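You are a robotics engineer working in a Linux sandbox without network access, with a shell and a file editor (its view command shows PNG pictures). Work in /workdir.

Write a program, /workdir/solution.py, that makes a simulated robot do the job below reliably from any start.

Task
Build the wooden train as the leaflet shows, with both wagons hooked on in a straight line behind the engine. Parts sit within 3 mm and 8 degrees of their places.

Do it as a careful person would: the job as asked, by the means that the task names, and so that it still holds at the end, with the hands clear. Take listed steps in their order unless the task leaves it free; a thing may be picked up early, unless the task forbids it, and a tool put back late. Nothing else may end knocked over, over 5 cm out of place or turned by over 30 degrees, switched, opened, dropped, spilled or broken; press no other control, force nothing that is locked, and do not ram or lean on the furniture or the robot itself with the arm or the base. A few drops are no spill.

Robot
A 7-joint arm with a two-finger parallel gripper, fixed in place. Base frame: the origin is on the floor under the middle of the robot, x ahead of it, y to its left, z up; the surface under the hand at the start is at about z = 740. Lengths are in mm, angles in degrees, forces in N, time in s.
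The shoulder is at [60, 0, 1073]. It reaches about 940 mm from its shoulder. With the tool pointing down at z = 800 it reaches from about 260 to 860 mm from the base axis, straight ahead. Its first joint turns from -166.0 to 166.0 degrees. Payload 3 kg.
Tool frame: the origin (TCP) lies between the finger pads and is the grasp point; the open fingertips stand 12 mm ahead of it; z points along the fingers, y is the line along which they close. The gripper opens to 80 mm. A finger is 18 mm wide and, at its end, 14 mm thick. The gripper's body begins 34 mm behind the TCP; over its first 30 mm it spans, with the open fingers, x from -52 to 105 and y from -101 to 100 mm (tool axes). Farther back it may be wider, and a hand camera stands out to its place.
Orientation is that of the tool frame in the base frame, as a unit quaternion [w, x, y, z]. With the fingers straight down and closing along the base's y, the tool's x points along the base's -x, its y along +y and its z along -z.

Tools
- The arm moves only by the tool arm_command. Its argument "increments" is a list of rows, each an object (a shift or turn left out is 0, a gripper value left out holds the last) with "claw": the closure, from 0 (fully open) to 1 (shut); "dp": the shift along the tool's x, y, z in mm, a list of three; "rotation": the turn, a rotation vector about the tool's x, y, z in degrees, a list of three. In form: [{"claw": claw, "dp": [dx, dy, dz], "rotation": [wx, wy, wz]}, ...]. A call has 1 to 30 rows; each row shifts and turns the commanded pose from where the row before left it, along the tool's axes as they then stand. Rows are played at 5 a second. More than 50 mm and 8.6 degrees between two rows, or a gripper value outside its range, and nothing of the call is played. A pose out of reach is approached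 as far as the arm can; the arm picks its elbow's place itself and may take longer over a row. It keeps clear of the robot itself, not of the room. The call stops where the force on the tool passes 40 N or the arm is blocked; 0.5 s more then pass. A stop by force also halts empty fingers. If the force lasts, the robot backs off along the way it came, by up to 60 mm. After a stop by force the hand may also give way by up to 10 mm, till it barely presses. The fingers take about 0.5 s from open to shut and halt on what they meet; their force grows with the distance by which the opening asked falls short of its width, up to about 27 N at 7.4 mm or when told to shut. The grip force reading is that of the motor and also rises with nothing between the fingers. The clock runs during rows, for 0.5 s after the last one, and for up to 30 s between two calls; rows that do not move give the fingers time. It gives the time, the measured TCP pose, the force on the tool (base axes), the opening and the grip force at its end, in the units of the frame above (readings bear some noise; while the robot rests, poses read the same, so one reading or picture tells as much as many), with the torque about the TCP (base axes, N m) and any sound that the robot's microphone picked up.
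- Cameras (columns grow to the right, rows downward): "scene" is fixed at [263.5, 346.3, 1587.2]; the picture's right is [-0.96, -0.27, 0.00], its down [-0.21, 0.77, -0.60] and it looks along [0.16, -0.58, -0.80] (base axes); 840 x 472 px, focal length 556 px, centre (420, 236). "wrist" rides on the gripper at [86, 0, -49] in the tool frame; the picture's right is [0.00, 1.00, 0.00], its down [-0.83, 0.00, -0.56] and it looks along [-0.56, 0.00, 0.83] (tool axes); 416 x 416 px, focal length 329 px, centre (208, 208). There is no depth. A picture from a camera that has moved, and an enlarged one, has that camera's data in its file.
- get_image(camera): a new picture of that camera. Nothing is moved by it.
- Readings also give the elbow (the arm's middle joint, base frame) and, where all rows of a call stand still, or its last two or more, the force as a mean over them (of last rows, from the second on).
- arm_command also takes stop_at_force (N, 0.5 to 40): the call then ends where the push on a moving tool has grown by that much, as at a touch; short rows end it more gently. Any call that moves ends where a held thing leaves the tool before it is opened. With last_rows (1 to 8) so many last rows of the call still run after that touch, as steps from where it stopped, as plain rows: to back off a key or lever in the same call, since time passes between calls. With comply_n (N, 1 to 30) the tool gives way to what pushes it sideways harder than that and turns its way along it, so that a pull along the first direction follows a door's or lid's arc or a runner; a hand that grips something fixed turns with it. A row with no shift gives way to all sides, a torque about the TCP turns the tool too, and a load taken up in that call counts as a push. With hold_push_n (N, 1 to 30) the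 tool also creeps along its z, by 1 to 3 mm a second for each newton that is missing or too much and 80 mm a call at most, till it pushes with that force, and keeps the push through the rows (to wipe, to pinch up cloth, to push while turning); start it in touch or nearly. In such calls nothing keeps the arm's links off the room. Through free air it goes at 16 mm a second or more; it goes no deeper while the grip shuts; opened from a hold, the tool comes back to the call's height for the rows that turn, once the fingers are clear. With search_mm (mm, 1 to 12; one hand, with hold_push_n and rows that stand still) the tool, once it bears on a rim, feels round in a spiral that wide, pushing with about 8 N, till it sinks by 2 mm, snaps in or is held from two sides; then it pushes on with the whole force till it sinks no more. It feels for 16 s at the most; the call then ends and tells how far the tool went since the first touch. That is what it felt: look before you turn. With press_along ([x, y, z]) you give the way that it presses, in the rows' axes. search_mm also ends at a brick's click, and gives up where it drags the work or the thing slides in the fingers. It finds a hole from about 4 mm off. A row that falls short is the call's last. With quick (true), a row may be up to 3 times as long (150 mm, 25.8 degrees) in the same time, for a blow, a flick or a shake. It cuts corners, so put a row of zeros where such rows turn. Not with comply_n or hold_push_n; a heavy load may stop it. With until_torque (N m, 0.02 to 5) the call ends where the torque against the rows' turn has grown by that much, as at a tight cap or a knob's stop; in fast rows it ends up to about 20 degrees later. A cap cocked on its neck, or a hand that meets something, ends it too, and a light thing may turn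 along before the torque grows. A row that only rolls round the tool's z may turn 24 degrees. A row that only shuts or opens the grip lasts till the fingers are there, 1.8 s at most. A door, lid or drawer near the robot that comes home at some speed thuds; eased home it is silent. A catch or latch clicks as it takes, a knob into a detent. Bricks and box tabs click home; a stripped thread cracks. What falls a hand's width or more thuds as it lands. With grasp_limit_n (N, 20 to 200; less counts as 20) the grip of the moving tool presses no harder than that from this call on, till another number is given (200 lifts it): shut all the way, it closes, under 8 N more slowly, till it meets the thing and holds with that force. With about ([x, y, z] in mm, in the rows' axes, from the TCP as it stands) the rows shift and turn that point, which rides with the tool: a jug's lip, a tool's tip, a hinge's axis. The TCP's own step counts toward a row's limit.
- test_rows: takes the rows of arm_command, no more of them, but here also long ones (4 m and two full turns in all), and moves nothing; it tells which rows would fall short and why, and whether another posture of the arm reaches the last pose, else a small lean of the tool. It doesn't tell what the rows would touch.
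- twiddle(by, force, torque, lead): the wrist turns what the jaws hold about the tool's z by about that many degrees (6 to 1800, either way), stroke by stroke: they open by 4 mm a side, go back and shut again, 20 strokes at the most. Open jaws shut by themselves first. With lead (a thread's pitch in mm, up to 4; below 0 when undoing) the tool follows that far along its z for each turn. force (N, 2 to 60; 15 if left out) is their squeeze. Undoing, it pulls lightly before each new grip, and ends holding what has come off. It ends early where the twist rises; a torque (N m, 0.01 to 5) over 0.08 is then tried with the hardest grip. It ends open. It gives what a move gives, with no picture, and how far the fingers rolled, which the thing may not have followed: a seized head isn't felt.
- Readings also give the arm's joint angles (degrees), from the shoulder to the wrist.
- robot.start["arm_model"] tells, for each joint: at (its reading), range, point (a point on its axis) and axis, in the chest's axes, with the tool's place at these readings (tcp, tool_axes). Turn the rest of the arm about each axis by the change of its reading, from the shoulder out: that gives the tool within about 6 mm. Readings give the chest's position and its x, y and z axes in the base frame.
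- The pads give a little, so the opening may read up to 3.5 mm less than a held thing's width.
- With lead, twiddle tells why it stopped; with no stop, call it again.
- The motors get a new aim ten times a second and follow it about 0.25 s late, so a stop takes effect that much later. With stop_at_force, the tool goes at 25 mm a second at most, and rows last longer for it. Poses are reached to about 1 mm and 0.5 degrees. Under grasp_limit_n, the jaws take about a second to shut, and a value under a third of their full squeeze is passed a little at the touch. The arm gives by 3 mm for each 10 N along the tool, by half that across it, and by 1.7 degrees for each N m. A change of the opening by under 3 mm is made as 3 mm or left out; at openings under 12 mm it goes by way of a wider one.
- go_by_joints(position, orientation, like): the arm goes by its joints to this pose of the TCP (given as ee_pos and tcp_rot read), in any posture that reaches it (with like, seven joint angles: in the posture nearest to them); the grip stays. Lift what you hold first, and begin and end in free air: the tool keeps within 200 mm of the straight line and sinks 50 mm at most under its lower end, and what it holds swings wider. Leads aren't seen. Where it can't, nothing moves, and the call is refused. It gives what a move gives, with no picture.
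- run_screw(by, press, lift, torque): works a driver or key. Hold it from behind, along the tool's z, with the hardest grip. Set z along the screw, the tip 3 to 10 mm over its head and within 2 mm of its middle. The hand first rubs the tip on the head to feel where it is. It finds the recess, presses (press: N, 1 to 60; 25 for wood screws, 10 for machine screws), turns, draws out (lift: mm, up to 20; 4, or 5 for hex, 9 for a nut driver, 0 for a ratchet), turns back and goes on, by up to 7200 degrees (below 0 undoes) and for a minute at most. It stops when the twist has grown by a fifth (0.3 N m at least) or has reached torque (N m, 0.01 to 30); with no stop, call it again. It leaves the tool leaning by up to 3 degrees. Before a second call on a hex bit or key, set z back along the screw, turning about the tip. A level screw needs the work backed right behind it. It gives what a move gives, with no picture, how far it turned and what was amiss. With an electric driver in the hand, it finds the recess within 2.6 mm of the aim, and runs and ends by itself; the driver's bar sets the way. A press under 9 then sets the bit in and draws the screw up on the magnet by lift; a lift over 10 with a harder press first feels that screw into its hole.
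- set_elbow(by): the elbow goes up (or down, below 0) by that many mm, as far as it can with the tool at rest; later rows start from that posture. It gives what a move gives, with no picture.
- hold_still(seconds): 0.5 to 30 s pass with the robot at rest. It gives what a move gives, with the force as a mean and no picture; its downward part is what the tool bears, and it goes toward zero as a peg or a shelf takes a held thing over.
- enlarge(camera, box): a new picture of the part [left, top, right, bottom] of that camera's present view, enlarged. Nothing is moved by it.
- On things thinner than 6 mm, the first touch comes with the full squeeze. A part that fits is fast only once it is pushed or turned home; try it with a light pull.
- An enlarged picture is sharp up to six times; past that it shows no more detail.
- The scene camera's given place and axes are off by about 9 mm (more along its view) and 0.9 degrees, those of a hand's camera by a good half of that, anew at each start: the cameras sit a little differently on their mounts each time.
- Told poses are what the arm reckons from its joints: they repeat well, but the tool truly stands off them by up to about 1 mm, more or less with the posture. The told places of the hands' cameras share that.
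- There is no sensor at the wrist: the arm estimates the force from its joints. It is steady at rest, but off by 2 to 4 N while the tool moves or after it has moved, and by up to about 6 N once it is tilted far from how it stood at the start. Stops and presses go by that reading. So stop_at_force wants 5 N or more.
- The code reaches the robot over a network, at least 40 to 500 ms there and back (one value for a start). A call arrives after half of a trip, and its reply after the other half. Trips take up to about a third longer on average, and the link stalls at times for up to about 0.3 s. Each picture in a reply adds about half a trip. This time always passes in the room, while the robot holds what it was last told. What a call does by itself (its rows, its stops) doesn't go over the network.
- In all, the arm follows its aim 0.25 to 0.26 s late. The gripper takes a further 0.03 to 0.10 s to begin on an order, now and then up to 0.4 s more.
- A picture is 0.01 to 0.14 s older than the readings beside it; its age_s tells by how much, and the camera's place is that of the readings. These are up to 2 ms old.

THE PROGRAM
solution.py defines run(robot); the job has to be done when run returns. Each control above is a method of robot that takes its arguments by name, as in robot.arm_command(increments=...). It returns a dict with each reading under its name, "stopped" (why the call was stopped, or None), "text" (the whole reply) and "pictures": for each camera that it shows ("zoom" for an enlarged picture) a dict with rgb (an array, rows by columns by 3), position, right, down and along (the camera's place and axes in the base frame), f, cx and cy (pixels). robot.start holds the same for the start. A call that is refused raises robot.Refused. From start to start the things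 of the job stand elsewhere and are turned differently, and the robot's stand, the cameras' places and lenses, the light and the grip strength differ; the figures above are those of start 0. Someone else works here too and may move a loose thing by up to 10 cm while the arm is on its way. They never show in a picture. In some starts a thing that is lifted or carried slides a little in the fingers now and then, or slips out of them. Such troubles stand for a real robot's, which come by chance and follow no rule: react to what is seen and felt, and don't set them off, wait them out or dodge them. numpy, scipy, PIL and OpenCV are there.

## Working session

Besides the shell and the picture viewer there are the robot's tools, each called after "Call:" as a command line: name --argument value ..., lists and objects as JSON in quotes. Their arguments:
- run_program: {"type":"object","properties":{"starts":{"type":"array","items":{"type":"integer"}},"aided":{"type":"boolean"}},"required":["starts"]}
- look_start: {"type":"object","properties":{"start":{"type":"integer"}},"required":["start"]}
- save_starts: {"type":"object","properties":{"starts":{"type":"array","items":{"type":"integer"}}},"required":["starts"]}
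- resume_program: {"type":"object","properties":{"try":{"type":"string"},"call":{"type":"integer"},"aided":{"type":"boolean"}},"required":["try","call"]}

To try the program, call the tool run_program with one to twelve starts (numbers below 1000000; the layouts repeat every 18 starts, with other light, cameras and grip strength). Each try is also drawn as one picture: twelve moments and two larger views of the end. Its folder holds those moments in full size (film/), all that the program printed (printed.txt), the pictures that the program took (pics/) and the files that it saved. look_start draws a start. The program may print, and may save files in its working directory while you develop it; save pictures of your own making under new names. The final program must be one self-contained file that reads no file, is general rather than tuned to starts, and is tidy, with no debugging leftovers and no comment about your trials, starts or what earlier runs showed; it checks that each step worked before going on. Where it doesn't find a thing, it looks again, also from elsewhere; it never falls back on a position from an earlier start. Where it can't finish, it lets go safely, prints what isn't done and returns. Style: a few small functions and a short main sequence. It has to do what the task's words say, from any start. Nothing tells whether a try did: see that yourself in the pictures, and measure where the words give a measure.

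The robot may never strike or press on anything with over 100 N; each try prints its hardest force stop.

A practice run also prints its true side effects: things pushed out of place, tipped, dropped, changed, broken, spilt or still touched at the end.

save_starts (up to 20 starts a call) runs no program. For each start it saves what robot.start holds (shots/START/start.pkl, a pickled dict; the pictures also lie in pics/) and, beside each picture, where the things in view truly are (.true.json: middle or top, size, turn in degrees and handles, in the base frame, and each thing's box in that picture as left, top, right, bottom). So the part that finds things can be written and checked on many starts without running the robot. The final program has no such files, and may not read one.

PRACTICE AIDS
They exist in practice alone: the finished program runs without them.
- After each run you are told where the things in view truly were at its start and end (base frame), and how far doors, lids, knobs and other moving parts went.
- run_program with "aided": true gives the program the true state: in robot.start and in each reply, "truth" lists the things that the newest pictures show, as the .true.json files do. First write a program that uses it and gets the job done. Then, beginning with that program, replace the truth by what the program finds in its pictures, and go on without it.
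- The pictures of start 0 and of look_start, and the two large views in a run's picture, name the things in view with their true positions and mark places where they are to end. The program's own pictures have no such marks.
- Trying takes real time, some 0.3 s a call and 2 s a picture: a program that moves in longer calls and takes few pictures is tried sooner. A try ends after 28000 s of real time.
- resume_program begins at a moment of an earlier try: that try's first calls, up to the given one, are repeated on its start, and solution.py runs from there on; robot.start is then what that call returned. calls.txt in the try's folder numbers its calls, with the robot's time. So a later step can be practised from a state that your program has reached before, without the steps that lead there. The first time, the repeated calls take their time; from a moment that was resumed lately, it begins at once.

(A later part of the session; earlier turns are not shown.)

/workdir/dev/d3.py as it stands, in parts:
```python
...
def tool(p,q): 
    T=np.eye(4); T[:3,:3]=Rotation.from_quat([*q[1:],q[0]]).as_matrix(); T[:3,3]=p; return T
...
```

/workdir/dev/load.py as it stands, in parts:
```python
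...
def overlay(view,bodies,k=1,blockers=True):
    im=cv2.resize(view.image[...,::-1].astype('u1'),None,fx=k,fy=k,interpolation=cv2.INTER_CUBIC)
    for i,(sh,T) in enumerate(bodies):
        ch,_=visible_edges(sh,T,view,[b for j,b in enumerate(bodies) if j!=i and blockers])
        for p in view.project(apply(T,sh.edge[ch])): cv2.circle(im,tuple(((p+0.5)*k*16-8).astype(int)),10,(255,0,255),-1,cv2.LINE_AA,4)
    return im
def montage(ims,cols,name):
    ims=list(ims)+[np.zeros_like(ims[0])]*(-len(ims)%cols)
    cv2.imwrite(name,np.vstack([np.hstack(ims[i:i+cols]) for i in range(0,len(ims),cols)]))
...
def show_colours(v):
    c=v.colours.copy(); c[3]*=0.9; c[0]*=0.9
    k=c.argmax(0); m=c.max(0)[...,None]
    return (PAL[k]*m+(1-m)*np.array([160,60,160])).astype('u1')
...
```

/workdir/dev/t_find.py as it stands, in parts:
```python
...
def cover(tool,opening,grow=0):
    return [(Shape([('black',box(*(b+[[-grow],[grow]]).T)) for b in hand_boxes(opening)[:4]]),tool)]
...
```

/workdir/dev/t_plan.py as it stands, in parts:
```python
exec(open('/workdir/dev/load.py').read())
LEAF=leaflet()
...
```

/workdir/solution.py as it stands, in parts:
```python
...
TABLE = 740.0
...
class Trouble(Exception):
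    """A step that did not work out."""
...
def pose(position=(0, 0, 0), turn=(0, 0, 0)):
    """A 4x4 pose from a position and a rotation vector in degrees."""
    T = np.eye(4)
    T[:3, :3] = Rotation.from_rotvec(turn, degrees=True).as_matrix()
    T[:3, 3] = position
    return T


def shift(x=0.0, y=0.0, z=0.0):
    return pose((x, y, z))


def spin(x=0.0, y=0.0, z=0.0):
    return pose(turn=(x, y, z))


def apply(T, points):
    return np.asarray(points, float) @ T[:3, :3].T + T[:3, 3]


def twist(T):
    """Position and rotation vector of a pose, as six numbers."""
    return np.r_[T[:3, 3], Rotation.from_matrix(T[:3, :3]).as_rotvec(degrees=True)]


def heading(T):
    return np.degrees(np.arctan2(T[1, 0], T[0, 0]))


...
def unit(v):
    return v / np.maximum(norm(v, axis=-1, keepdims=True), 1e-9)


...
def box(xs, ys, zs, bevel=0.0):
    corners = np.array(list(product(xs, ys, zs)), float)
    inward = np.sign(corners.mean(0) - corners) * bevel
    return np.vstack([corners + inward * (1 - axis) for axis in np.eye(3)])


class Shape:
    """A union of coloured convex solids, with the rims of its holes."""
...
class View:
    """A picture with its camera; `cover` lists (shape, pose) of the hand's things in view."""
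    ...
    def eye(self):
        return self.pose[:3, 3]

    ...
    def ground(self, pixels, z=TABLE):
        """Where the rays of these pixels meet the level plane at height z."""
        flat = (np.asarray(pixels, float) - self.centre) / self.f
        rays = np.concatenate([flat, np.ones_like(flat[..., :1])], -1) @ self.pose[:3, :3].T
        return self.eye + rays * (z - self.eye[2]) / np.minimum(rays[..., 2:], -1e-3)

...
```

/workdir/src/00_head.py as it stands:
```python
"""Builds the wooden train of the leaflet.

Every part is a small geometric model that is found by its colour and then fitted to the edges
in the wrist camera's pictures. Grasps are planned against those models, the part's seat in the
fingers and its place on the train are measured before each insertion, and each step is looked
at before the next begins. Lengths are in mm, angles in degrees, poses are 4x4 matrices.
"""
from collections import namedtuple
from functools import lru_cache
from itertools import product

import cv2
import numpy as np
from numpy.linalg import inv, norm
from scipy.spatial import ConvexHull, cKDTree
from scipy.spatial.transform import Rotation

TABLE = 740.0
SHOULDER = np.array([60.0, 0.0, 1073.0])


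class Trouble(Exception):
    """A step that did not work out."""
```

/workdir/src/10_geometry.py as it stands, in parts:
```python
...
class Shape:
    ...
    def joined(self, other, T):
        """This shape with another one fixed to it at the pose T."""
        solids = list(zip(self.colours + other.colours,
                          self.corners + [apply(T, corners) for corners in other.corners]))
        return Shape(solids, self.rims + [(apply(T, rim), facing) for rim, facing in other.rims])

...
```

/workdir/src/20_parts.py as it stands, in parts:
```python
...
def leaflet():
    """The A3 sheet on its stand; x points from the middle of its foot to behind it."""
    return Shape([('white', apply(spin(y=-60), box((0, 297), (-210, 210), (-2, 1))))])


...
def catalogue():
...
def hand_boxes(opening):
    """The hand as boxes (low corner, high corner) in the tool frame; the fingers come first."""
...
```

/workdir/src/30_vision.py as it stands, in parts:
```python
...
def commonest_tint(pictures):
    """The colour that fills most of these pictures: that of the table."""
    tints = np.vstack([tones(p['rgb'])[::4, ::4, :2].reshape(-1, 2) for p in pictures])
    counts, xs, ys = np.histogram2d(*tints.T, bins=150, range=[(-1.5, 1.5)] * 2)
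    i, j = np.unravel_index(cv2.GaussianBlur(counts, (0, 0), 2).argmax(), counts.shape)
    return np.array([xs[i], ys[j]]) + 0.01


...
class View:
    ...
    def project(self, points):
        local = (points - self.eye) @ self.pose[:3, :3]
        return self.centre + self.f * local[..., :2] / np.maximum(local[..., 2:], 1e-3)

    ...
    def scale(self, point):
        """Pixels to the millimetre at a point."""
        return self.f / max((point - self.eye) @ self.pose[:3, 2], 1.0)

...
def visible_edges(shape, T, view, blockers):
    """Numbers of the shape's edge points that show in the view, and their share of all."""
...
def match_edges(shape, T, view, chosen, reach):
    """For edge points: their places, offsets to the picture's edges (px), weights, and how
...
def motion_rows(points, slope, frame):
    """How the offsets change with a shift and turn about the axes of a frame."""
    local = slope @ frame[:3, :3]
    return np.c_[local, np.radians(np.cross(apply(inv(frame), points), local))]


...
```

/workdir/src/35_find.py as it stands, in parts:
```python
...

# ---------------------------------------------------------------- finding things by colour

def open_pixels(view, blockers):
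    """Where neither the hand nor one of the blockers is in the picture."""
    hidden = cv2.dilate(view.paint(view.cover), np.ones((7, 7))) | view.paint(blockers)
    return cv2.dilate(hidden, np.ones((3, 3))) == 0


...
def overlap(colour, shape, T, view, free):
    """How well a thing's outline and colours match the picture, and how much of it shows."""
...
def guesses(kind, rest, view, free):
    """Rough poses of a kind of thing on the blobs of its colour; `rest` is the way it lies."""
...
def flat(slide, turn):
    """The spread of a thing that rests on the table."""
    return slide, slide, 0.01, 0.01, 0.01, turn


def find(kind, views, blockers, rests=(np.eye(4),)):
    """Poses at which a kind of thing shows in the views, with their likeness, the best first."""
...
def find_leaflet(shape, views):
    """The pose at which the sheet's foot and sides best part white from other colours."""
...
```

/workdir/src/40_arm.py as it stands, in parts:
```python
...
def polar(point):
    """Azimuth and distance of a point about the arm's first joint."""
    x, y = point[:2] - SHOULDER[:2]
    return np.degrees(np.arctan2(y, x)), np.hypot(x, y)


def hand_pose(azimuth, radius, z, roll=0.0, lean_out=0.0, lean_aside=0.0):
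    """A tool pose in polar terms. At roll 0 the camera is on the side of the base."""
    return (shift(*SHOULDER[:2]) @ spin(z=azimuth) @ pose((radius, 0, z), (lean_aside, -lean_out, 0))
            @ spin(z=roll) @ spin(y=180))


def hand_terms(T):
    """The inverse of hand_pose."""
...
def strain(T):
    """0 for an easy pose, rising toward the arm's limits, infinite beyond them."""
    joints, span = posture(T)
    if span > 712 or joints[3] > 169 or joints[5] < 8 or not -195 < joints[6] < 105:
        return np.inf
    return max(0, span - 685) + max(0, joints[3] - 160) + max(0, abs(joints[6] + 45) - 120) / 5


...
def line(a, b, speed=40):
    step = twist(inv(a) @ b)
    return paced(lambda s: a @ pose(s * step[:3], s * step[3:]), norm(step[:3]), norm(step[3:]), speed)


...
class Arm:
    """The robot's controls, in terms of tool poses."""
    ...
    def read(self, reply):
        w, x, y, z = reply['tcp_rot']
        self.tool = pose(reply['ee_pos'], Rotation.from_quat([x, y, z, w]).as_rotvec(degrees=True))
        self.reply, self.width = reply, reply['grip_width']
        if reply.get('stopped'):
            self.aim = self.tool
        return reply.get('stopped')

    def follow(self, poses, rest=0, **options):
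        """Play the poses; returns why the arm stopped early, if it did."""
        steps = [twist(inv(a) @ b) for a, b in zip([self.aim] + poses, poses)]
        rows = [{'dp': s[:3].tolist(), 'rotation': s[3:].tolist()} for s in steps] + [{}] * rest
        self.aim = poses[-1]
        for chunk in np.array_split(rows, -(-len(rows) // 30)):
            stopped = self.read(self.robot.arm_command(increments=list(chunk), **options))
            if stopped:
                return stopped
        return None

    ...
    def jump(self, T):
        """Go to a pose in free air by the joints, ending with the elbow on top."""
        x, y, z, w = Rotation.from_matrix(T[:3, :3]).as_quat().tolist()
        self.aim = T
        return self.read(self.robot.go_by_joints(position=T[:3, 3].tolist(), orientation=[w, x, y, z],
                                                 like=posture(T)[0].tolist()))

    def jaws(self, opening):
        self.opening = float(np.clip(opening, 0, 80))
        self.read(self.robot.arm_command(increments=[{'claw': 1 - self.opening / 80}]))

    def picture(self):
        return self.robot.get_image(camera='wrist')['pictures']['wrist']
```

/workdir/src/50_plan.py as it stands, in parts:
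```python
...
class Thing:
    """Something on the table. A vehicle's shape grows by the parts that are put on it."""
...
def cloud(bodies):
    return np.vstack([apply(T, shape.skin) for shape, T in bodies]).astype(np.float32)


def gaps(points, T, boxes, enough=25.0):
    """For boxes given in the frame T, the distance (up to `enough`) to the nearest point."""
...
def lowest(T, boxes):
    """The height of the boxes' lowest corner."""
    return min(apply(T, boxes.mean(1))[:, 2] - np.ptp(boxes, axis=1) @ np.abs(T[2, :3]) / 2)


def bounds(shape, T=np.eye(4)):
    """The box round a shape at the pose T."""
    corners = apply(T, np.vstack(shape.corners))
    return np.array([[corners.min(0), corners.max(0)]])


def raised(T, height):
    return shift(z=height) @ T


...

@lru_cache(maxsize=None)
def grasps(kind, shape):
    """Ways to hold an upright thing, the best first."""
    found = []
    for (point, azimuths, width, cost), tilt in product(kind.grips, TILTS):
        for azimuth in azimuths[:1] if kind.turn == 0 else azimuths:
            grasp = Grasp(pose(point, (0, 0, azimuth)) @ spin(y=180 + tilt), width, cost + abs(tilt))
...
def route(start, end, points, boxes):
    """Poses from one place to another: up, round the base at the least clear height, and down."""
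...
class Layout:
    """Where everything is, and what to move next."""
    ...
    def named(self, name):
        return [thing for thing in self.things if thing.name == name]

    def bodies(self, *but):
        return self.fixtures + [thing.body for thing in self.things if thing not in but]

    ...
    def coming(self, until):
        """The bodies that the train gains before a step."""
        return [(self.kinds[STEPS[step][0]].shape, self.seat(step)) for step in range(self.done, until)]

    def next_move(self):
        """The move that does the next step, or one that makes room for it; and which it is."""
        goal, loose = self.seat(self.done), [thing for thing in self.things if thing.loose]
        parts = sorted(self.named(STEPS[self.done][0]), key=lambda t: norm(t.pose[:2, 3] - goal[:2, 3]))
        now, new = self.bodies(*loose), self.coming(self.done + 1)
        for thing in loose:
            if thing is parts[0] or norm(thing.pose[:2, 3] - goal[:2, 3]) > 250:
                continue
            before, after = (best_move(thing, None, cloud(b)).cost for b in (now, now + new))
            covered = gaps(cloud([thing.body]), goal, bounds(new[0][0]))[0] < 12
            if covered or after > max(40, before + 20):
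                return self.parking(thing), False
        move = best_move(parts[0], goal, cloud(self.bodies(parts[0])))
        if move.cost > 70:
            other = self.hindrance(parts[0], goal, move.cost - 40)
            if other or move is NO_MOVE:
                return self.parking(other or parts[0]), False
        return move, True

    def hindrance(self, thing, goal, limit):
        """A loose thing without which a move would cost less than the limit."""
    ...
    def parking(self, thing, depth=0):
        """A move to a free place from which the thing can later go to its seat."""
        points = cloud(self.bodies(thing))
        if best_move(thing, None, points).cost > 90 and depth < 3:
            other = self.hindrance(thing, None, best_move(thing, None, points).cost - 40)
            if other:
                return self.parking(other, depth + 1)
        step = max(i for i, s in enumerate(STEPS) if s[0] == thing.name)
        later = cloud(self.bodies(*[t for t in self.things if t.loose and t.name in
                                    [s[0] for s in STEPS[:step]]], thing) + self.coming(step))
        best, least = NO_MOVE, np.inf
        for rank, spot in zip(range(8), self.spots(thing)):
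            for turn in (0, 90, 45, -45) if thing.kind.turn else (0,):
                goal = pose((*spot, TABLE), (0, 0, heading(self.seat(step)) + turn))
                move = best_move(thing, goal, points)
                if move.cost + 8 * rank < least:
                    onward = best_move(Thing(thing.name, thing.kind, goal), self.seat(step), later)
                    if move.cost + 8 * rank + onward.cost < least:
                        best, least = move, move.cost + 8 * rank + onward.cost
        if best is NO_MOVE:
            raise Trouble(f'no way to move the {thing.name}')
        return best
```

View /workdir/dev/l0.png

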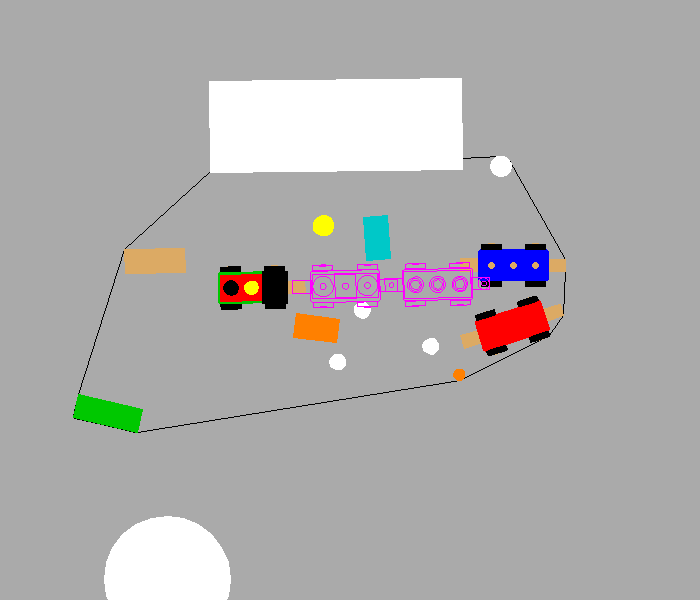

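```bash
cd /workdir; python3 - <<'EOF'
s=open('src/50_plan.py').read()
s=s.replace('''        later = cloud(self.bodies(*[t for t in self.things if t.loose and t.name in
                                    [s[0] for s in STEPS[:step]]], thing) + self.coming(step))
''','''        later = cloud(self.bodies(*[t for t in self.things if t.loose]) + self.coming(step))
''')
s=s.replace('''        if move.cost > 70:
            other = self.hindrance(parts[0], goal, move.cost - 40)
''','''        if move.cost > 50:
            other = self.hindrance(parts[0], goal, move.cost - 30)
''')
open('src/50_plan.py','w').write(s)
s=open('src/20_parts.py').read()
s+='''

@lru_cache(maxsize=None)
def fingers(opening):
    return Shape([('black', box(*corners.T)) for corners in hand_boxes(opening)[:4]])
'''
open('src/20_parts.py','w').write(s)
s=open('src/40_arm.py').read()
s=s.replace('''    def follow(self, poses, rest=0, **options):
        """Play the poses; returns why the arm stopped early, if it did."""
        steps = [twist(inv(a) @ b) for a, b in zip([self.aim] + poses, poses)]
        rows = [{'dp': s[:3].tolist(), 'rotation': s[3:].tolist()} for s in steps] + [{}] * rest
''','''    def follow(self, poses, rest=0, **options):
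        """Play the poses; returns why the arm stopped early, if it did."""
        steps = [twist(inv(a) @ b) for a, b in zip([self.aim] + poses, poses)]
        rows = [{'dp': s[:3].tolist(), 'rotation': s[3:].tolist()} for s in steps] + [{}] * rest
''')
open('src/40_arm.py','w').write(s)
EOF
cat > src/60_eyes.py <<'EOF'


# ---------------------------------------------------------------- keeping track of things

def levelled(T):
    """The nearest pose that stands upright on the table."""
    return pose((*T[:2, 3], TABLE), (0, 0, heading(T)))


def differ(a, b):
    """Distance and angle between two poses."""
    step = twist(inv(a) @ b)
    return norm(step[:3]), norm(step[3:])


class Hand:
    """The arm with its camera and what it holds, moving among the things of a layout."""

    def __init__(self, robot):
        self.arm, self.layout = Arm(robot), Layout()
        self.mount = inv(self.arm.tool) @ View(robot.start['pictures']['wrist']).told
        self.correction, self.tint, self.held, self.hold = np.eye(4), None, None, None
        overview = View(robot.start['pictures']['scene'])
        self.middle = polar(overview.ground(overview.centre))[0]

    def view(self, picture, width):
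        view = View(picture, self.correction, tint=self.tint)
        view.tool = view.told @ inv(self.mount)
        view.cover = [(fingers(round(width)), view.tool)]
        return view

    def look(self):
        """A new view; a held thing's place in the fingers is measured in it."""
        view = self.view(self.arm.picture(), self.arm.width)
        if self.held:
            self.hold = self.measure_hold(view)
            view.cover.append((self.held.shape, view.tool @ self.hold))
        return view

    def measure_hold(self, view):
        T, support, _ = fit(self.held.shape, view.tool @ self.hold, [view], [], (3, 1, 2, 1.5, 4, 2),
                            view.tool, (4, 3, 2, 1.5, 1, 0.7, 0.7))
        if support < 0.5:
            raise Trouble(f'the {self.held.name} is not in the fingers as it was')
        return inv(view.tool) @ T

    def boxes(self):
        """The hand and what it holds."""
        boxes = hand_boxes(max(self.arm.width, self.arm.opening))
        return np.vstack([boxes, bounds(self.held.shape, self.hold)]) if self.held else boxes

    def obstacles(self):
        return cloud(self.layout.bodies(self.held))

    def fits(self, T, room):
        return np.isfinite(strain(T)) and gaps(self.obstacles(), T, self.boxes(), room).min() >= room

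    def check(self, stopped):
        if stopped:
            raise Trouble(f'the arm stopped: {stopped}')

    def travel(self, T):
        self.check(self.arm.follow(route(self.arm.aim, T, self.obstacles(), self.boxes()), rest=1))
        if abs(self.arm.reply['joint angles'][2]) > 25:
            self.check(self.arm.jump(T))

    def viewpoint(self, point, distance, roll, lean):
        """The tool pose from which the camera looks at a point, leaning about the fingers' line."""
        T = hand_pose(*polar(point), point[2], roll) @ spin(y=lean)
        return T @ shift(*-apply(self.mount, (0, 0, distance)))

    def locate(self, thing, views):
        """Measure where a thing on the table stands; False if it is not near where it was."""
        blockers = self.layout.bodies(thing, self.held)
        T, support, _ = fit(thing.shape, levelled(thing.pose), views, blockers,
                            (3, 3, 0.5, 0.1, 0.1, 3), reaches=(5, 4, 2.5, 1.5, 1, 0.7))
        match = max(overlap(thing.kind.colour, thing.shape, T, v, open_pixels(v, blockers))[0]
                    for v in views)
        if support > 0.5 and match > 0.45:
            thing.pose = T
        return support > 0.5 and match > 0.45

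    def sweep(self, span):
        """Pictures of the table from high up, in two arcs round the base."""
        side, pictures = (1 if polar(self.arm.aim[:3, 3])[0] < self.middle else -1), []
        for radius, lean, step, way in ((400, -30, 25, side), (620, -14, 15, -side)):
            for azimuth in np.linspace(-span, span, 1 + round(2 * span / step)):
                self.check(self.arm.jump(hand_pose(self.middle + way * azimuth, radius, 1060, 0, lean)))
                pictures.append((self.arm.picture(), self.arm.width))
        if self.tint is None:
            self.tint = commonest_tint([picture for picture, _ in pictures])
        return [self.view(*entry) for entry in pictures]

    def calibrate(self, engine, survey):
        """Look at the engine from all sides to learn where the camera truly sits on the hand."""
        views = []
        for roll, lean, distance in ((-80, 0, 200), (-20, 25, 260), (40, 0, 160), (100, -15, 220),
                                     (170, 15, 200), (0, -10, 170), (70, 25, 200), (-60, 20, 170)):
            T = self.viewpoint(apply(engine.pose, (0, 0, 40)), distance, roll, lean)
            if len(views) < 5 and lowest(T, self.boxes()) > TABLE + 100 and self.fits(T, 25):
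                self.travel(T)
                views.append(self.look())
        engine.pose, self.correction = calibrate(engine.shape, engine.pose, views, self.layout.fixtures)
        for view in survey:
            view.pose = view.told @ self.correction
        return views

    def survey(self):
        """Find the leaflet and every part."""
        layout, views = self.layout, self.sweep(45)
        stand, _ = find_leaflet(leaflet(), views)
        layout.fixtures.append((leaflet(), stand))
        engine = Thing('engine', layout.kinds['engine'], find(layout.kinds['engine'], views, layout.fixtures)[0][1])
        layout.things.append(engine)
        views += self.calibrate(engine, views)
        layout.fixtures[-1] = leaflet(), find_leaflet(leaflet(), views)[0]
        for name, kind in layout.kinds.items():
            for _ in range(max(1, [step[0] for step in STEPS].count(name)) - len(layout.named(name))):
                found = find(kind, views, layout.bodies())
                if found and found[0][0] > 0.55:
                    layout.things.append(Thing(name, kind, found[0][1]))
        corners = apply(stand, [(0, -210, 0), (0, 210, 0)])
        layout.area = ConvexHull(np.vstack([cloud([t.body for t in layout.things]), corners])[:, :2])
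EOF
cat > src/70_job.py <<'EOF'


# ---------------------------------------------------------------- the job

def settle(hand, target):
    """Bring the tool to target(view), which is worked out anew from each picture."""
    for _ in range(4):
        view = hand.look()
        wanted = target(view)
        distance, angle = differ(view.tool, wanted)
        if distance < 0.5 and angle < 0.5:
            break
        hand.check(hand.arm.move(wanted @ inv(view.tool) @ hand.arm.aim, 25, rest=1))
    return view


def pick(hand, move):
    arm, thing, grasp = hand.arm, move.thing, move.grasp
    thing.pose = move.start
    over = thing.shape.skin[:, 2].max() - grasp.tool[2, 3] + 22
    arm.jaws(grasp.opening)
    hand.travel(raised(thing.pose @ grasp.tool, over + 55))
    views = []

    def target(view):
        views.append(view)
        if not hand.locate(thing, views[:1] + views[1:][-1:]):
            raise Trouble(f'the {thing.name} is not where it was')
        return raised(thing.pose @ grasp.tool, over)

    hand.check(arm.move(target(hand.look()), 25, rest=1))
    settle(hand, target)
    hand.check(arm.move(raised(arm.aim, -over), 15, stop_at_force=10))
    arm.jaws(0)
    if abs(arm.width - grasp.width) > 6:
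        raise Trouble(f'the fingers missed the {thing.name}')
    hand.held, hand.hold = thing, inv(grasp.tool)
    hand.check(arm.move(raised(arm.aim, 45), 20, rest=1))
    hand.look()


def release(hand, grasp, rise):
    hand.arm.jaws(grasp.opening)
    hand.held = None
    hand.check(hand.arm.move(raised(hand.arm.aim, rise), 25, rest=1))


def park(hand, move):
    arm, thing = hand.arm, move.thing
    hand.travel(raised(move.goal, 40) @ inv(hand.hold))
    settle(hand, lambda view: raised(move.goal, 10) @ inv(hand.hold))
    arm.move(raised(arm.aim, -10), 10, stop_at_force=8)
    thing.pose = move.goal
    release(hand, move.grasp, 80)
    if not hand.locate(thing, [hand.look()]):
        raise Trouble(f'the {thing.name} does not stand where it was put')


def mount(hand, move):
    arm, layout, thing = hand.arm, hand.layout, move.thing
    _, name, _, entry = STEPS[layout.done]
    carrier = layout.named(name)[0]
    seat, views = inv(carrier.pose) @ move.goal, []

    def target(view):
        views.append(view)
        if not hand.locate(carrier, views[:1] + views[1:][-1:]):
            raise Trouble(f'the {name} is not where it was')
        return raised(carrier.pose @ seat, entry + 6) @ inv(hand.hold)

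    above = raised(move.goal, entry + 70) @ inv(hand.hold)
    aside = shift(*-35 * unit(above[:2, 0])) @ above
    hand.travel(aside if hand.fits(aside, 15) else above)
    hand.check(arm.move(target(hand.look()), 20, rest=1))
    settle(hand, target)
    hand.check(arm.move(raised(arm.aim, -entry - 5.7), 10, stop_at_force=8))
    hand.look()
    thing.pose = carrier.pose @ seat
    release(hand, move.grasp, entry + 55)
    view = hand.look()
    hand.locate(carrier, [view])
    thing.loose = False
    if thing.kind.turn < 360:
        carrier.shape = carrier.shape.joined(thing.shape, seat)
        carrier.load.append((thing, seat))
        layout.things.remove(thing)
    layout.done += 1


def run(robot):
    hand = Hand(robot)
    hand.survey()
    while hand.layout.done < len(STEPS):
        move, final = hand.layout.next_move()
        pick(hand, move)
        (mount if final else park)(hand, move)
    hand.arm.move(raised(hand.arm.aim, 80))
EOF
cat > dev/tail.py <<'EOF'


# ======== dev tail
import pickle as _pk, time as _tm, traceback as _tb, sys as _sys
_LOG=open('log.txt','w'); _H=[None]; _N=[0]; _CALLS=[0]; _STORE=[]
def _log(*a):
    h=_H[0]; _LOG.write(f"[{_CALLS[0]} t{h.arm.reply['t'] if h else 0:.0f}] "+' '.join(str(x) for x in a)+'\n'); _LOG.flush()
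def _f(T,d=1): return np.round(twist(T),d).tolist()
def _wrap(owner,name,after=None,before=None):
    g=globals(); old=getattr(owner,name) if owner else g[name]
    def new(*a,**k):
        c=before(*a,**k) if before else None
        r=old(*a,**k)
        if after: after(r,c,*a,**k)
        return r
    setattr(owner,name,new) if owner else g.__setitem__(name,new)
class _Rob:
    def __init__(s,r): s.r=r; s.start=r.start; s.Refused=r.Refused; s.truth=None
    def __getattr__(s,n):
        f=getattr(s.r,n)
        def g(**k):
            _CALLS[0]+=1; r=f(**k)
            if 'truth' in r: s.truth=r['truth']
            if r.get('stopped'): _log('STOPPED',n,r['stopped'],r.get('force'),r.get('grip_width'))
            for l in r['text'].split('\n'):
                if 'sound' in l or 'heard' in l: _log('SOUND',l)
            return r
        return g
_fit=fit; _last=[None]
def fit(*a,**k):
    r=_fit(*a,**k); _last[0]=r; return r
def _looked(v,c,h,*a):
    _N[0]+=1; v.n=_N[0]
    _STORE.append(dict(n=v.n,call=_CALLS[0],rgb=cv2.imencode('.png',np.asarray(a[0]['rgb']))[1],cam={k:x for k,x in a[0].items() if k!='rgb'},width=a[1],done=h.layout.done,
        things=[(t.name,t.pose,[(p.name,s) for p,s in t.load]) for t in h.layout.things],held=h.held and h.held.name,hold=h.hold,D=h.correction,tint=h.tint,mount=h.mount,fix=[T for _,T in h.layout.fixtures],truth=h.arm.robot.truth))
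_wrap(Hand,'view',_looked)
_wrap(Hand,'measure_hold',lambda r,c,h,v:_log(f'  hold v{v.n}',_f(r@inv(h.hold)),f'sup {_last[0][1]:.2f} sh {_last[0][2]:.2f} w {h.arm.width}'))
_wrap(Hand,'locate',lambda r,c,h,t,vs:_log(f'  locate {t.name} v{[v.n for v in vs]}',r,_f(inv(c)@t.pose),f'sup {_last[0][1]:.2f} sh {_last[0][2]:.2f}'),lambda h,t,vs:t.pose)
_wrap(Hand,'calibrate',lambda r,c,h,*a:_log('calibrated',len(r),_f(h.correction,2)))
_wrap(Hand,'survey',lambda r,c,h,*a:_log('surveyed',[(t.name,*np.round(t.pose[:2,3]).astype(int).tolist()) for t in h.layout.things]))
_wrap(Layout,'next_move',lambda r,c,l:_log('MOVE',l.done,r[0].thing.name,'seat' if r[1] else 'PARK',f'cost {r[0].cost:.0f}','grip',np.round(r[0].grasp.tool[:3,3]).tolist(),r[0].grasp.width,'from',hand_terms(r[0].start@r[0].grasp.tool).round().tolist(),'to',hand_terms(r[0].goal@r[0].grasp.tool).round().tolist()))
_wrap(Arm,'move',lambda r,c,arm,T,*a,**k:_log('  move',_f(inv(c)@T),'err',_f(inv(T)@arm.tool),'F',arm.reply['force'],k.get('stop_at_force','')),lambda arm,*a,**k:arm.aim)
_wrap(Arm,'jaws',lambda r,c,arm,o:_log('  jaws',o,arm.width,arm.reply['grip_force']))
_wrap(Hand,'travel',lambda r,c,h,T:_log('  travel',hand_terms(T).round().tolist(),'err',_f(inv(T)@h.arm.tool),'j',h.arm.reply['joint angles']))
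_wrap(Hand,'__init__',lambda r,c,h,*a:_H.__setitem__(0,h))
_wrap(Trouble,'__init__',lambda r,c,e,*a:_log('TROUBLE',*a))
_run=run
def run(robot):
    t=_tm.time(); c=_tm.process_time()
    try: _run(_Rob(robot))
    except Exception: _log(_tb.format_exc()); print('CRASH',_tb.format_exc()[-300:])
    _log('END',_H[0].layout.done,f'real {_tm.time()-t:.0f} cpu {_tm.process_time()-c:.0f}'); print('done',_H[0].layout.done,f'real {_tm.time()-t:.0f} cpu {_tm.process_time()-c:.0f}')
    _pk.dump(_STORE,open('views.pkl','wb'))
EOF
cat > dev/build.sh <<'EOF'
#!/bin/sh
# dev/build.sh [final]
cd /workdir
if [ "$1" = final ]; then cat src/*.py > solution.py; else cat src/*.py dev/tail.py > solution.py; fi
python3 -m py_compile solution.py
EOF
chmod +x dev/build.sh; dev/build.sh
```

```text
(no output)
```

Call:
run_program --starts '[9]' --aided true

```text
start 9: the program ran to its end; ended at 89 s after 50 calls; force stops 0; side effects: ft boiler is still touched; picture: runs/009_start9/film.png
truly, at the start (base frame, mm): toy engine middle [665.0, -37.0, 787.0], turned -112.0 degrees; red boiler block middle [449.0, 18.0, 760.0], turned -151.0 degrees; black chimney middle [830.0, -59.0, 762.0], turned -171.0 degrees; yellow steam dome middle [610.0, 115.0, 757.0], turned -82.0 degrees; yellow cab block middle [790.0, -115.0, 762.0], turned -77.0 degrees; black cab roof middle [519.0, -88.0, 748.0], turned -85.0 degrees; goods wagon middle [685.0, -471.0, 788.0], turned -92.0 degrees; orange long block middle [478.0, -389.0, 751.0], turned -2.0 degrees; white round block middle [675.0, -193.0, 751.0], turned 177.0 degrees; teal long block middle [784.0, 23.0, 751.0], turned 150.0 degrees; yellow round block middle [515.0, -487.0, 751.0], turned 140.0 degrees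; green plank middle [508.0, 123.0, 746.0], turned 19.0 degrees; milk wagon middle [601.0, -513.0, 767.0], turned -96.0 degrees; toy milk churn middle [774.0, -172.0, 763.0], turned -71.0 degrees; toy milk churn middle [442.0, -180.0, 763.0], turned -147.0 degrees; toy milk churn middle [425.0, -481.0, 763.0], turned 5.0 degrees
truly, at the end (base frame, mm): toy engine middle [665.0, -37.0, 787.0], turned -112.0 degrees; red boiler block middle [451.0, 16.0, 805.0], turned -149.0 degrees; black chimney middle [830.0, -59.0, 762.0], turned -171.0 degrees; yellow cab block middle [790.0, -115.0, 762.0], turned -77.0 degrees; black cab roof middle [519.0, -88.0, 748.0], turned -85.0 degrees; goods wagon middle [685.0, -471.0, 788.0], turned -92.0 degrees; orange long block middle [478.0, -389.0, 751.0], turned -2.0 degrees; white round block middle [675.0, -193.0, 751.0], turned 177.0 degrees; teal long block middle [784.0, 23.0, 751.0], turned 150.0 degrees; yellow round block middle [515.0, -487.0, 751.0], turned 140.0 degrees; green plank middle [508.0, 123.0, 746.0], turned 19.0 degrees; milk wagon middle [601.0, -513.0, 767.0], turned -96.0 degrees; toy milk churn middle [774.0, -172.0, 763.0], turned -71.0 degrees; toy milk churn middle [442.0, -180.0, 763.0], turned -147.0 degrees; toy milk churn middle [425.0, -481.0, 763.0], turned 5.0 degrees; orange tail lamp middle [811.0, -341.0, 757.0], turned 120.0 degrees
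CRASH ure_hold(view)
                ~~~~~~~~~~~~~~~~~^^^^^^
  File "solution.py", line 1259, in new
    r=old(*a,**k)
  File "solution.py", line 1070, in measure_hold
    raise Trouble(f'the {self.held.name} is not in the fingers as it was')
<run_path>.Trouble: the boiler is not in the fingers as it was

done 0 real 64 cpu 15
```

```bash
cd /workdir; grep -v '^  File\|^    ' runs/009_start9/log.txt | cut -c1-220
cat > dev/show.py <<'EOF'
# show.py RUN n1 n2 ... : overlays of stored views (model as it was at the NEXT stored view)
exec(open('/workdir/dev/load.py').read())
K=catalogue(); LEAF=leaflet()
def stored(run): return pickle.load(open(f'/workdir/runs/{run}/views.pkl','rb'))
def rebuild(S,n,after=True):
    e=S[n-1]; nx=S[min(n,len(S)-1)] if after else e
    v=View(dict(e['cam'],rgb=cv2.imdecode(e['rgb'],-1)),nx['D'],tint=nx['tint']); v.tool=v.told@inv(e['mount']); v.cover=[(fingers(round(e['width'])),v.tool)]
    B=[]
    for name,T,load in nx['things']:
        if name==e['held'] and (name!='churn' or norm(T[:3,3]-v.tool[:3,3])<120): continue
        B+=[(K[name].shape,T)]+[(K[p].shape,T@s) for p,s in load]
    H=(K[e['held']].shape,v.tool@(nx['hold'] if nx['held']==e['held'] else e['hold'])) if e['held'] else None
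    return v,B,H,e
if __name__=='__main__' and len(sys.argv)>2:
    S=stored(sys.argv[1]); ims=[]; k=float(os.environ.get('K',1))
    for a in sys.argv[2:]:
        n=int(a.rstrip('rc')); v,B,H,e=rebuild(S,n)
        im=cv2.resize(show_colours(v),None,fx=k,fy=k) if a[-1]=='c' else overlay(v,[] if a[-1]=='r' else B+([H] if H else []),k)
        cv2.putText(im,a,(4,18),0,0.6,(0,255,255),2); ims.append(im)
    montage(ims,min(len(ims),int(os.environ.get('C',4))),'/workdir/dev/a.png')
EOF
python3 dev/show.py 009_start9 13 14 15 16 17 18 19 20 21 21r 21c
```

```text
[25 t38]   travel [-0.0, 611.0, 896.0, -82.0, 0.0, -0.0] err [-0.6, -0.1, 0.2, 0.2, 0.0, -0.0] j [22.3, 25.7, -23.5, 113.3, 14.4, 44.0, 72.9]
[27 t42]   travel [-3.0, 629.0, 956.0, -20.0, -24.0, 8.0] err [-0.6, -0.2, 0.2, -0.2, 0.0, 0.0] j [4.3, 36.8, -13.0, 80.8, 14.1, 87.8, 11.1]
[29 t47]   travel [-3.0, 612.0, 863.0, 40.0, 0.0, 0.0] err [0.8, -0.9, 0.4, -0.2, -0.1, 0.0] j [2.3, 27.4, -5.3, 113.7, 4.2, 39.2, -43.1]
[31 t51]   travel [-9.0, 631.0, 898.0, 106.0, -4.0, 14.0] err [0.9, 0.2, 0.4, 0.0, 0.0, 0.1] j [-18.4, 29.0, 7.1, 104.2, 13.4, 52.9, -118.2]
[33 t55]   travel [-2.0, 611.0, 899.0, 170.0, 15.0, -3.0] err [-0.1, 0.5, 0.1, -0.1, 0.0, -0.1] j [-13.5, 20.0, 10.5, 124.7, -16.0, 21.4, -157.5]
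[34 t55] calibrated 5 [-3.67, -3.96, 2.93, -0.99, 1.24, -2.1]
[34 t55] surveyed [('engine', 673, -26), ('goods wagon', 689, -467), ('milk wagon', 610, -517), ('plank', 512, 129), ('boiler', 452, 21), ('orange block', 489, -386), ('teal block', 786, 26), ('spare plank', 692, 174), (
[34 t55] MOVE 0 boiler seat cost 21 grip [0.0, 0.0, 26.0] 44 from [3.0, 393.0, 766.0, 28.0, -11.0, -6.0] to [-1.0, 620.0, 796.0, 71.0, -4.0, -11.0]
[35 t67]   jaws 57 57.1 0.1
[36 t73]   travel [3.0, 393.0, 857.0, 28.0, -11.0, -6.0] err [0.4, -0.3, 0.3, 0.1, -0.1, -0.2] j [0.7, 3.3, 3.4, 150.4, -9.4, 37.4, -19.4]
[37 t73]   locate boiler v[18] True [-2.3, -3.2, 0.6, 0.0, -0.1, -0.1] sup 0.83 sh 1.00
[38 t76]   move [-9.0, -3.2, 53.7, -0.0, -0.1, 0.1] err [0.0, -0.8, 0.1, 0.1, -0.0, -0.3] F [-1.5, 2.9, 1.7] 
[39 t76]   locate boiler v[18, 19] True [-1.2, -0.2, 0.4, -0.0, 0.0, 0.1] sup 0.73 sh 1.00
[40 t78]   move [1.2, 0.9, -0.4, -0.0, 0.0, 0.2] err [-0.7, -0.8, 0.5, -0.0, 0.1, 0.0] F [-1.0, 2.6, 1.3] 
[41 t78]   locate boiler v[18, 20] True [-0.0, 0.1, -0.1, 0.0, -0.0, 0.0] sup 0.73 sh 1.00
[42 t79]   move [1.0, -0.1, -0.4, 0.1, 0.0, -0.3] err [0.0, -0.6, 0.2, 0.1, -0.0, -0.1] F [0.0, 3.5, -0.7] 
[43 t79]   locate boiler v[18, 21] True [-0.1, 0.0, 0.1, 0.0, 0.0, -0.0] sup 0.73 sh 1.00
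[44 t81]   move [-0.7, -0.1, 0.4, -0.1, 0.0, 0.1] err [0.7, -0.5, -0.3, 0.2, -0.1, -0.2] F [0.0, 3.6, -0.7] 
[45 t81]   locate boiler v[18, 22] True [-0.0, -0.0, 0.0, 0.0, -0.0, 0.0] sup 0.72 sh 1.00
[46 t83]   move [-0.7, -0.1, 0.4, -0.1, 0.0, 0.1] err [-0.5, -0.8, 0.3, 0.0, -0.0, 0.2] F [-1.8, 3.0, 0.4] 
[47 t85]   move [-7.5, -0.1, 35.2, -0.0, 0.0, 0.0] err [0.1, -0.6, -0.0, 0.0, -0.0, 0.2] F [-1.3, 2.6, 0.2] 10
[48 t87]   jaws 0 42.6 39.7
[49 t88]   move [9.4, 0.1, -44.0, -0.0, 0.0, 0.0] err [0.4, -0.3, -0.0, 0.0, -0.0, 0.2] F [-0.6, 2.7, -4.1] 
[50 t88] TROUBLE the boiler is not in the fingers as it was
[50 t88] Traceback (most recent call last):
<run_path>.Trouble: the boiler is not in the fingers as it was

[50 t88] END 0 real 64 cpu 15
```

View /workdir/dev/a.png

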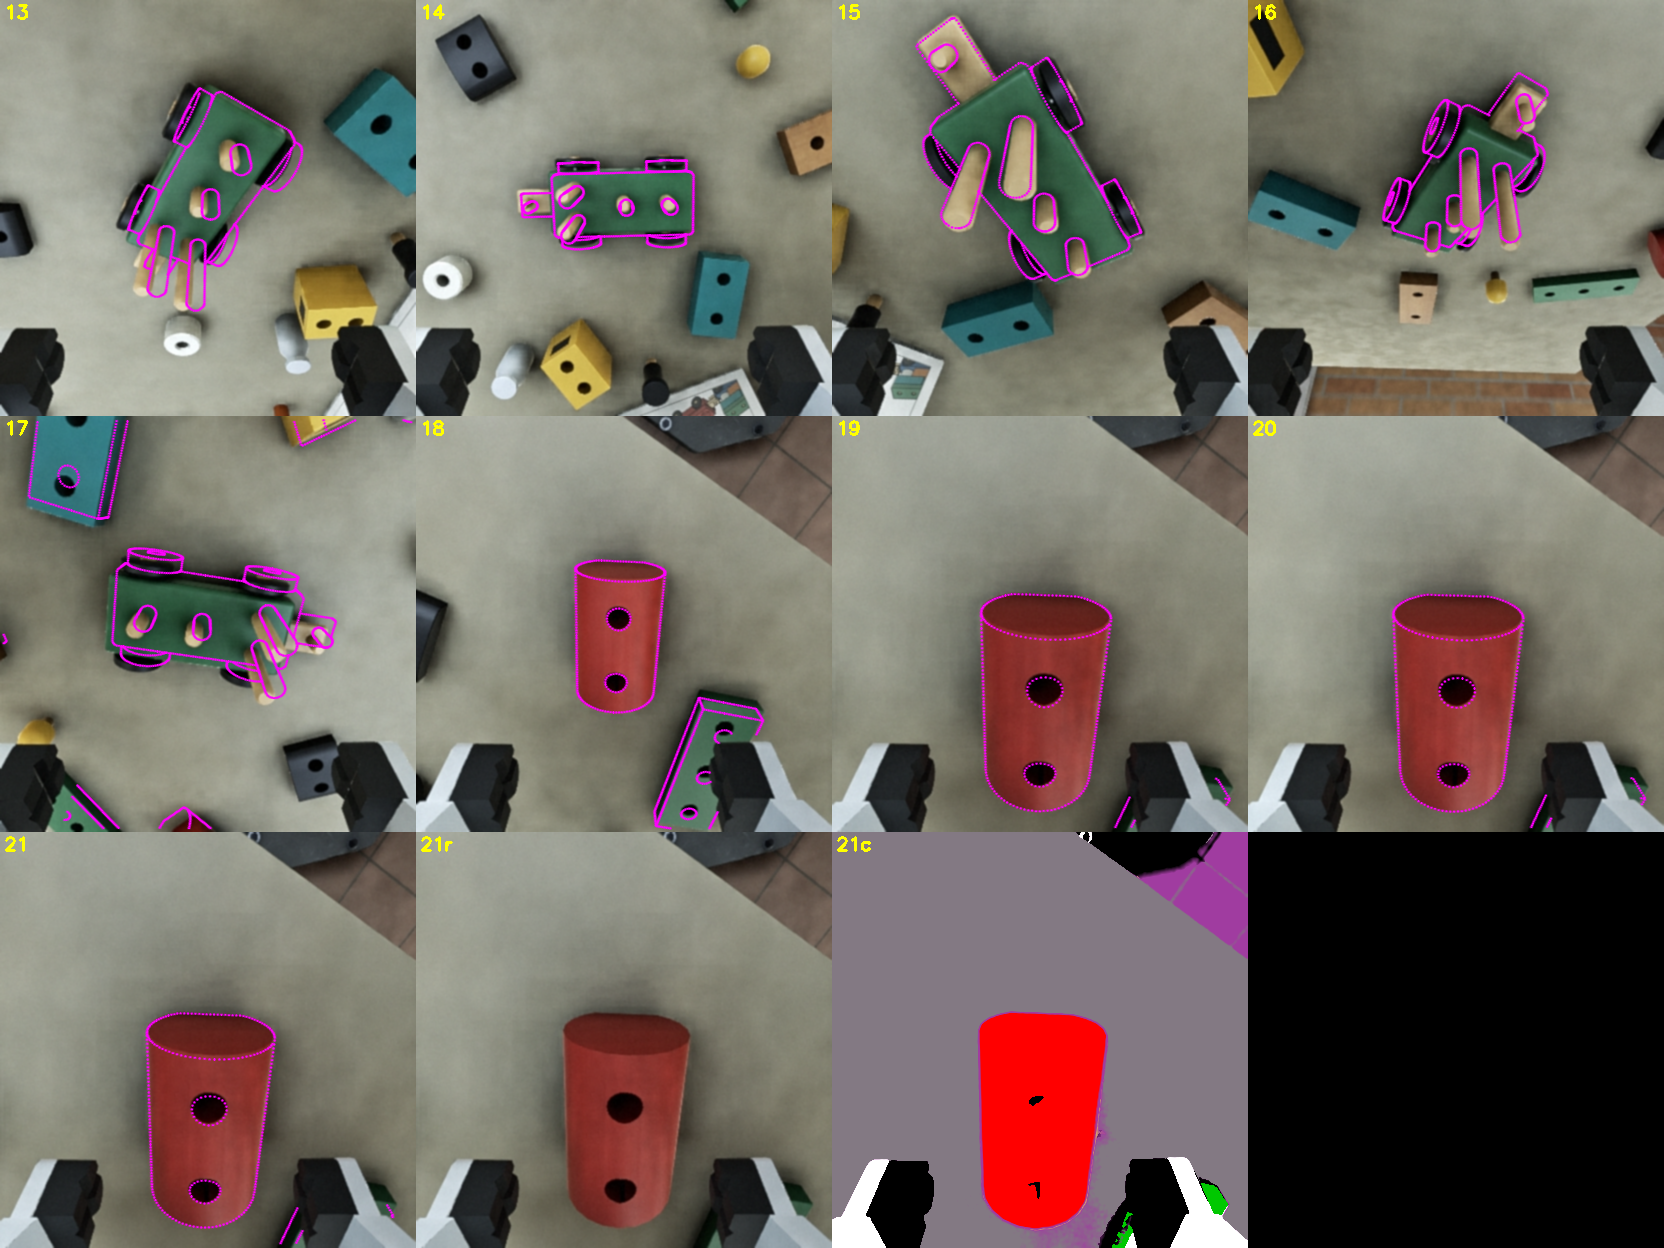

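```bash
cd /workdir; python3 - <<'EOF'
s=open('src/35_find.py').read()
a=s.index('def calibrate'); b=s.index('# ---------------------------------------------------------------- finding')
s=s[:a].rstrip(' ')+s[b:]+'''

# ---------------------------------------------------------------- the camera's place on the hand

def reconcile(shape, poses, views):
    """The correction of the told camera pose under which a thing's poses in several views agree.

    Returns the common pose, the correction, and the greatest disagreement left, in pixels.
    """
    marks = shape.skin[::50]
    seen = [view.project(apply(T, marks)) for T, view in zip(poses, views)]

    def unpack(x):
        return poses[0] @ pose((*x[:2], 0), (0, 0, x[2])), pose(x[3:6], x[6:])

    def misses(x):
        T, correction = unpack(x)
        for view in views:
            view.pose = view.told @ correction
        return np.ravel([view.project(apply(T, marks)) - at for view, at in zip(views, seen)])

    result = least_squares(lambda x: np.r_[misses(x), x[3:] * (1, 1, 1, 5, 5, 5)], np.zeros(9))
    return (*unpack(result.x), np.sqrt(np.mean(misses(result.x).reshape(len(views), -1) ** 2, 1)).max())


def calibrate(shape, T, correction, views, blockers):
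    """Fit a thing's pose on the table and the camera's correction to the edges in all views."""
    for reach in (5, 4, 3, 2, 1.5, 1, 0.7, 0.7):
        normal, right = np.diag(1 / np.square(flat(5, 5) + (5, 5, 5, 1, 1, 1))), np.zeros(12)
        for view in views:
            chosen, _ = visible_edges(shape, T, view, blockers)
            pixels = max(2.0, reach * view.scale(T[:3, 3]))
            points, offset, strength, slope = match_edges(shape, T, view, chosen, pixels)
            rows = np.c_[motion_rows(points, slope, T), -motion_rows(points, slope, view.pose)]
            weight = strength / (1 + (2.5 * offset / pixels) ** 2) ** 2
            normal += rows.T @ (rows * weight[:, None])
            right += rows.T @ (weight * offset)
        change = np.linalg.solve(normal, right)
        T, correction = T @ pose(change[:3], change[3:6]), correction @ pose(change[6:9], change[9:])
        for view in views:
            view.pose = view.told @ correction
    return T, correction
'''
s=s.replace("\n\n\n\n","\n\n\n")
open('src/35_find.py','w').write(s)
s=open('src/00_head.py').read()
s=s.replace("from scipy.spatial import","from scipy.optimize import least_squares\nfrom scipy.spatial import")
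open('src/00_head.py','w').write(s)
EOF
cat > /tmp/x.py <<'EOF'
__name__='x'
exec(open('dev/show.py').read())
S=stored('009_start9'); V=[rebuild(S,n,False)[0] for n in range(13,18)]
P=[]
for v in V:
    t=time.time(); F=find(K['engine'],[v],[]); print([(round(s,2),twist(T).round(1).tolist()) for s,T in F],round(time.time()-t,1)); P.append(F[0][1])
T,D,e=reconcile(K['engine'].shape,P,V); print(twist(T).round(1),twist(D).round(2),e)
T,D=calibrate(K['engine'].shape,T,D,V,[]); print(twist(T).round(1),twist(D).round(2))
for v in V:
    T2,s,_=fit(K['engine'].shape,T,[v],[],(3,3,3,1,1,1)); print(twist(inv(T)@T2).round(2),s)
montage([overlay(v,[(K['engine'].shape,T)]) for v in V],5,'dev/a.png')
EOF
python3 /tmp/x.py
```

```text
[(np.float64(0.51), [667.8, -24.3, 740.0, 0.0, 0.0, 68.3])] 0.5
[(np.float64(0.87), [670.6, -27.7, 740.0, -0.0, 0.0, -111.6]), (np.float64(0.61), [670.9, -27.3, 740.0, 0.0, 0.0, 68.5])] 0.4
[(np.float64(0.75), [673.7, -25.7, 740.0, 0.0, 0.0, -111.5])] 0.8
[(np.float64(0.75), [673.6, -21.0, 740.0, 0.0, 0.0, -111.9])] 0.7
[(np.float64(0.79), [669.4, -19.9, 740.0, 0.0, 0.0, -111.6]), (np.float64(0.54), [669.8, -18.8, 740.0, -0.0, 0.0, 68.5])] 0.5
[ 668.6  -29.8  740.    -0.     0.  -100.8] [  16.31  -21.95 -103.44   -4.65   -3.01  -11.02] 74.46607038521842
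[ 668.   -29.2  740.    -0.     0.  -100.4] [  16.8   -19.67 -101.11   -4.3    -3.19  -10.76]
[ 1.19  0.05 -1.48 -0.14 -0.74 -0.06] 0.1049317943336831
[ 0.   -0.49  0.35 -0.98 -0.48  0.36] 0.2782969885773624
[-0.15 -0.88  0.78 -0.35  0.08 -0.48] 0.17784552845528456
[-0.42 -0.98 -0.93 -0.67  1.61  0.48] 0.2740492170022371
[-0.11  0.71  2.33  0.27 -0.01  0.48] 0.21664994984954863
```

```bash
cd /workdir; cat > /tmp/x.py <<'EOF'
__name__='x'
exec(open('dev/show.py').read())
S=stored('009_start9'); V=[rebuild(S,n,False)[0] for n in range(13,18)]
P=[]; E=S[13]['things'][0][1]
for v in V:
    t=time.time(); G=list(guesses(K['engine'],np.eye(4),v,open_pixels(v,[]))); T=min(G,key=lambda T:sum(differ(T,E))); print(len(G),twist(T).round(1),round(time.time()-t,1))
    T,s,_=fit(K['engine'].shape,T,[v],[],(5,5,3,1,1,4),reaches=(7,5,4,3,2)); print(twist(T).round(1),s); P.append(T)
T,D,e=reconcile(K['engine'].shape,[levelled(P[0])]+P[1:],V); print(twist(T).round(1),twist(D).round(2),e)
T,D=calibrate(K['engine'].shape,T,D,V,[]); print(twist(T).round(1),twist(D).round(2))
for v in V:
    T2,s,_=fit(K['engine'].shape,T,[v],[],(3,3,3,1,1,1)); print(twist(inv(T)@T2).round(2),s)
montage([overlay(v,[(K['engine'].shape,T)]) for v in V],5,'dev/a.png')
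EOF
python3 /tmp/x.py
```

```text
2 [ 665.1  -36.5  740.    -0.    -0.  -112. ] 0.5
[ 6.647e+02 -3.050e+01  7.407e+02 -4.000e-01  3.100e+00 -1.115e+02] 0.5233853006681515
2 [ 670.7  -26.7  740.    -0.    -0.  -112. ] 0.3
[ 6.702e+02 -2.740e+01  7.428e+02 -2.000e-01  1.000e-01 -1.116e+02] 0.926530612244898
1 [ 674.6  -25.1  740.    -0.    -0.  -112. ] 0.7
[ 6.726e+02 -2.670e+01  7.436e+02  0.000e+00 -3.000e-01 -1.118e+02] 0.9215686274509803
1 [ 673.7  -17.7  740.    -0.    -0.  -112. ] 0.6
[ 6.742e+02 -2.340e+01  7.430e+02  2.000e-01 -2.000e-01 -1.117e+02] 0.890295358649789
2 [ 669.3  -19.3  740.    -0.    -0.  -112. ] 0.4
[ 6.705e+02 -1.960e+01  7.431e+02  3.000e-01  2.000e-01 -1.116e+02] 0.9245472837022133
[ 669.6  -24.3  740.    -0.    -0.  -112.3] [ 4.14 -2.87  0.72 -0.07  0.    0.67] 2.738832944712125
[ 670.5  -23.4  740.    -0.     0.  -111.9] [ 3.45 -1.7   2.85  0.01  0.05  0.3 ]
[-0.12  0.03 -0.04  0.05  0.05 -0.06] 0.8325688073394495
[ 0.01 -0.1   0.03 -0.21 -0.01  0.06] 0.891946992864424
[ 0.26 -0.07  0.28  0.   -0.12 -0.06] 0.8353326063249727
[-0.21  0.02 -0.1   0.29 -0.21  0.02] 0.7487019730010385
[-0.08  0.05 -0.05  0.08  0.14  0.03] 0.8229376257545271
```

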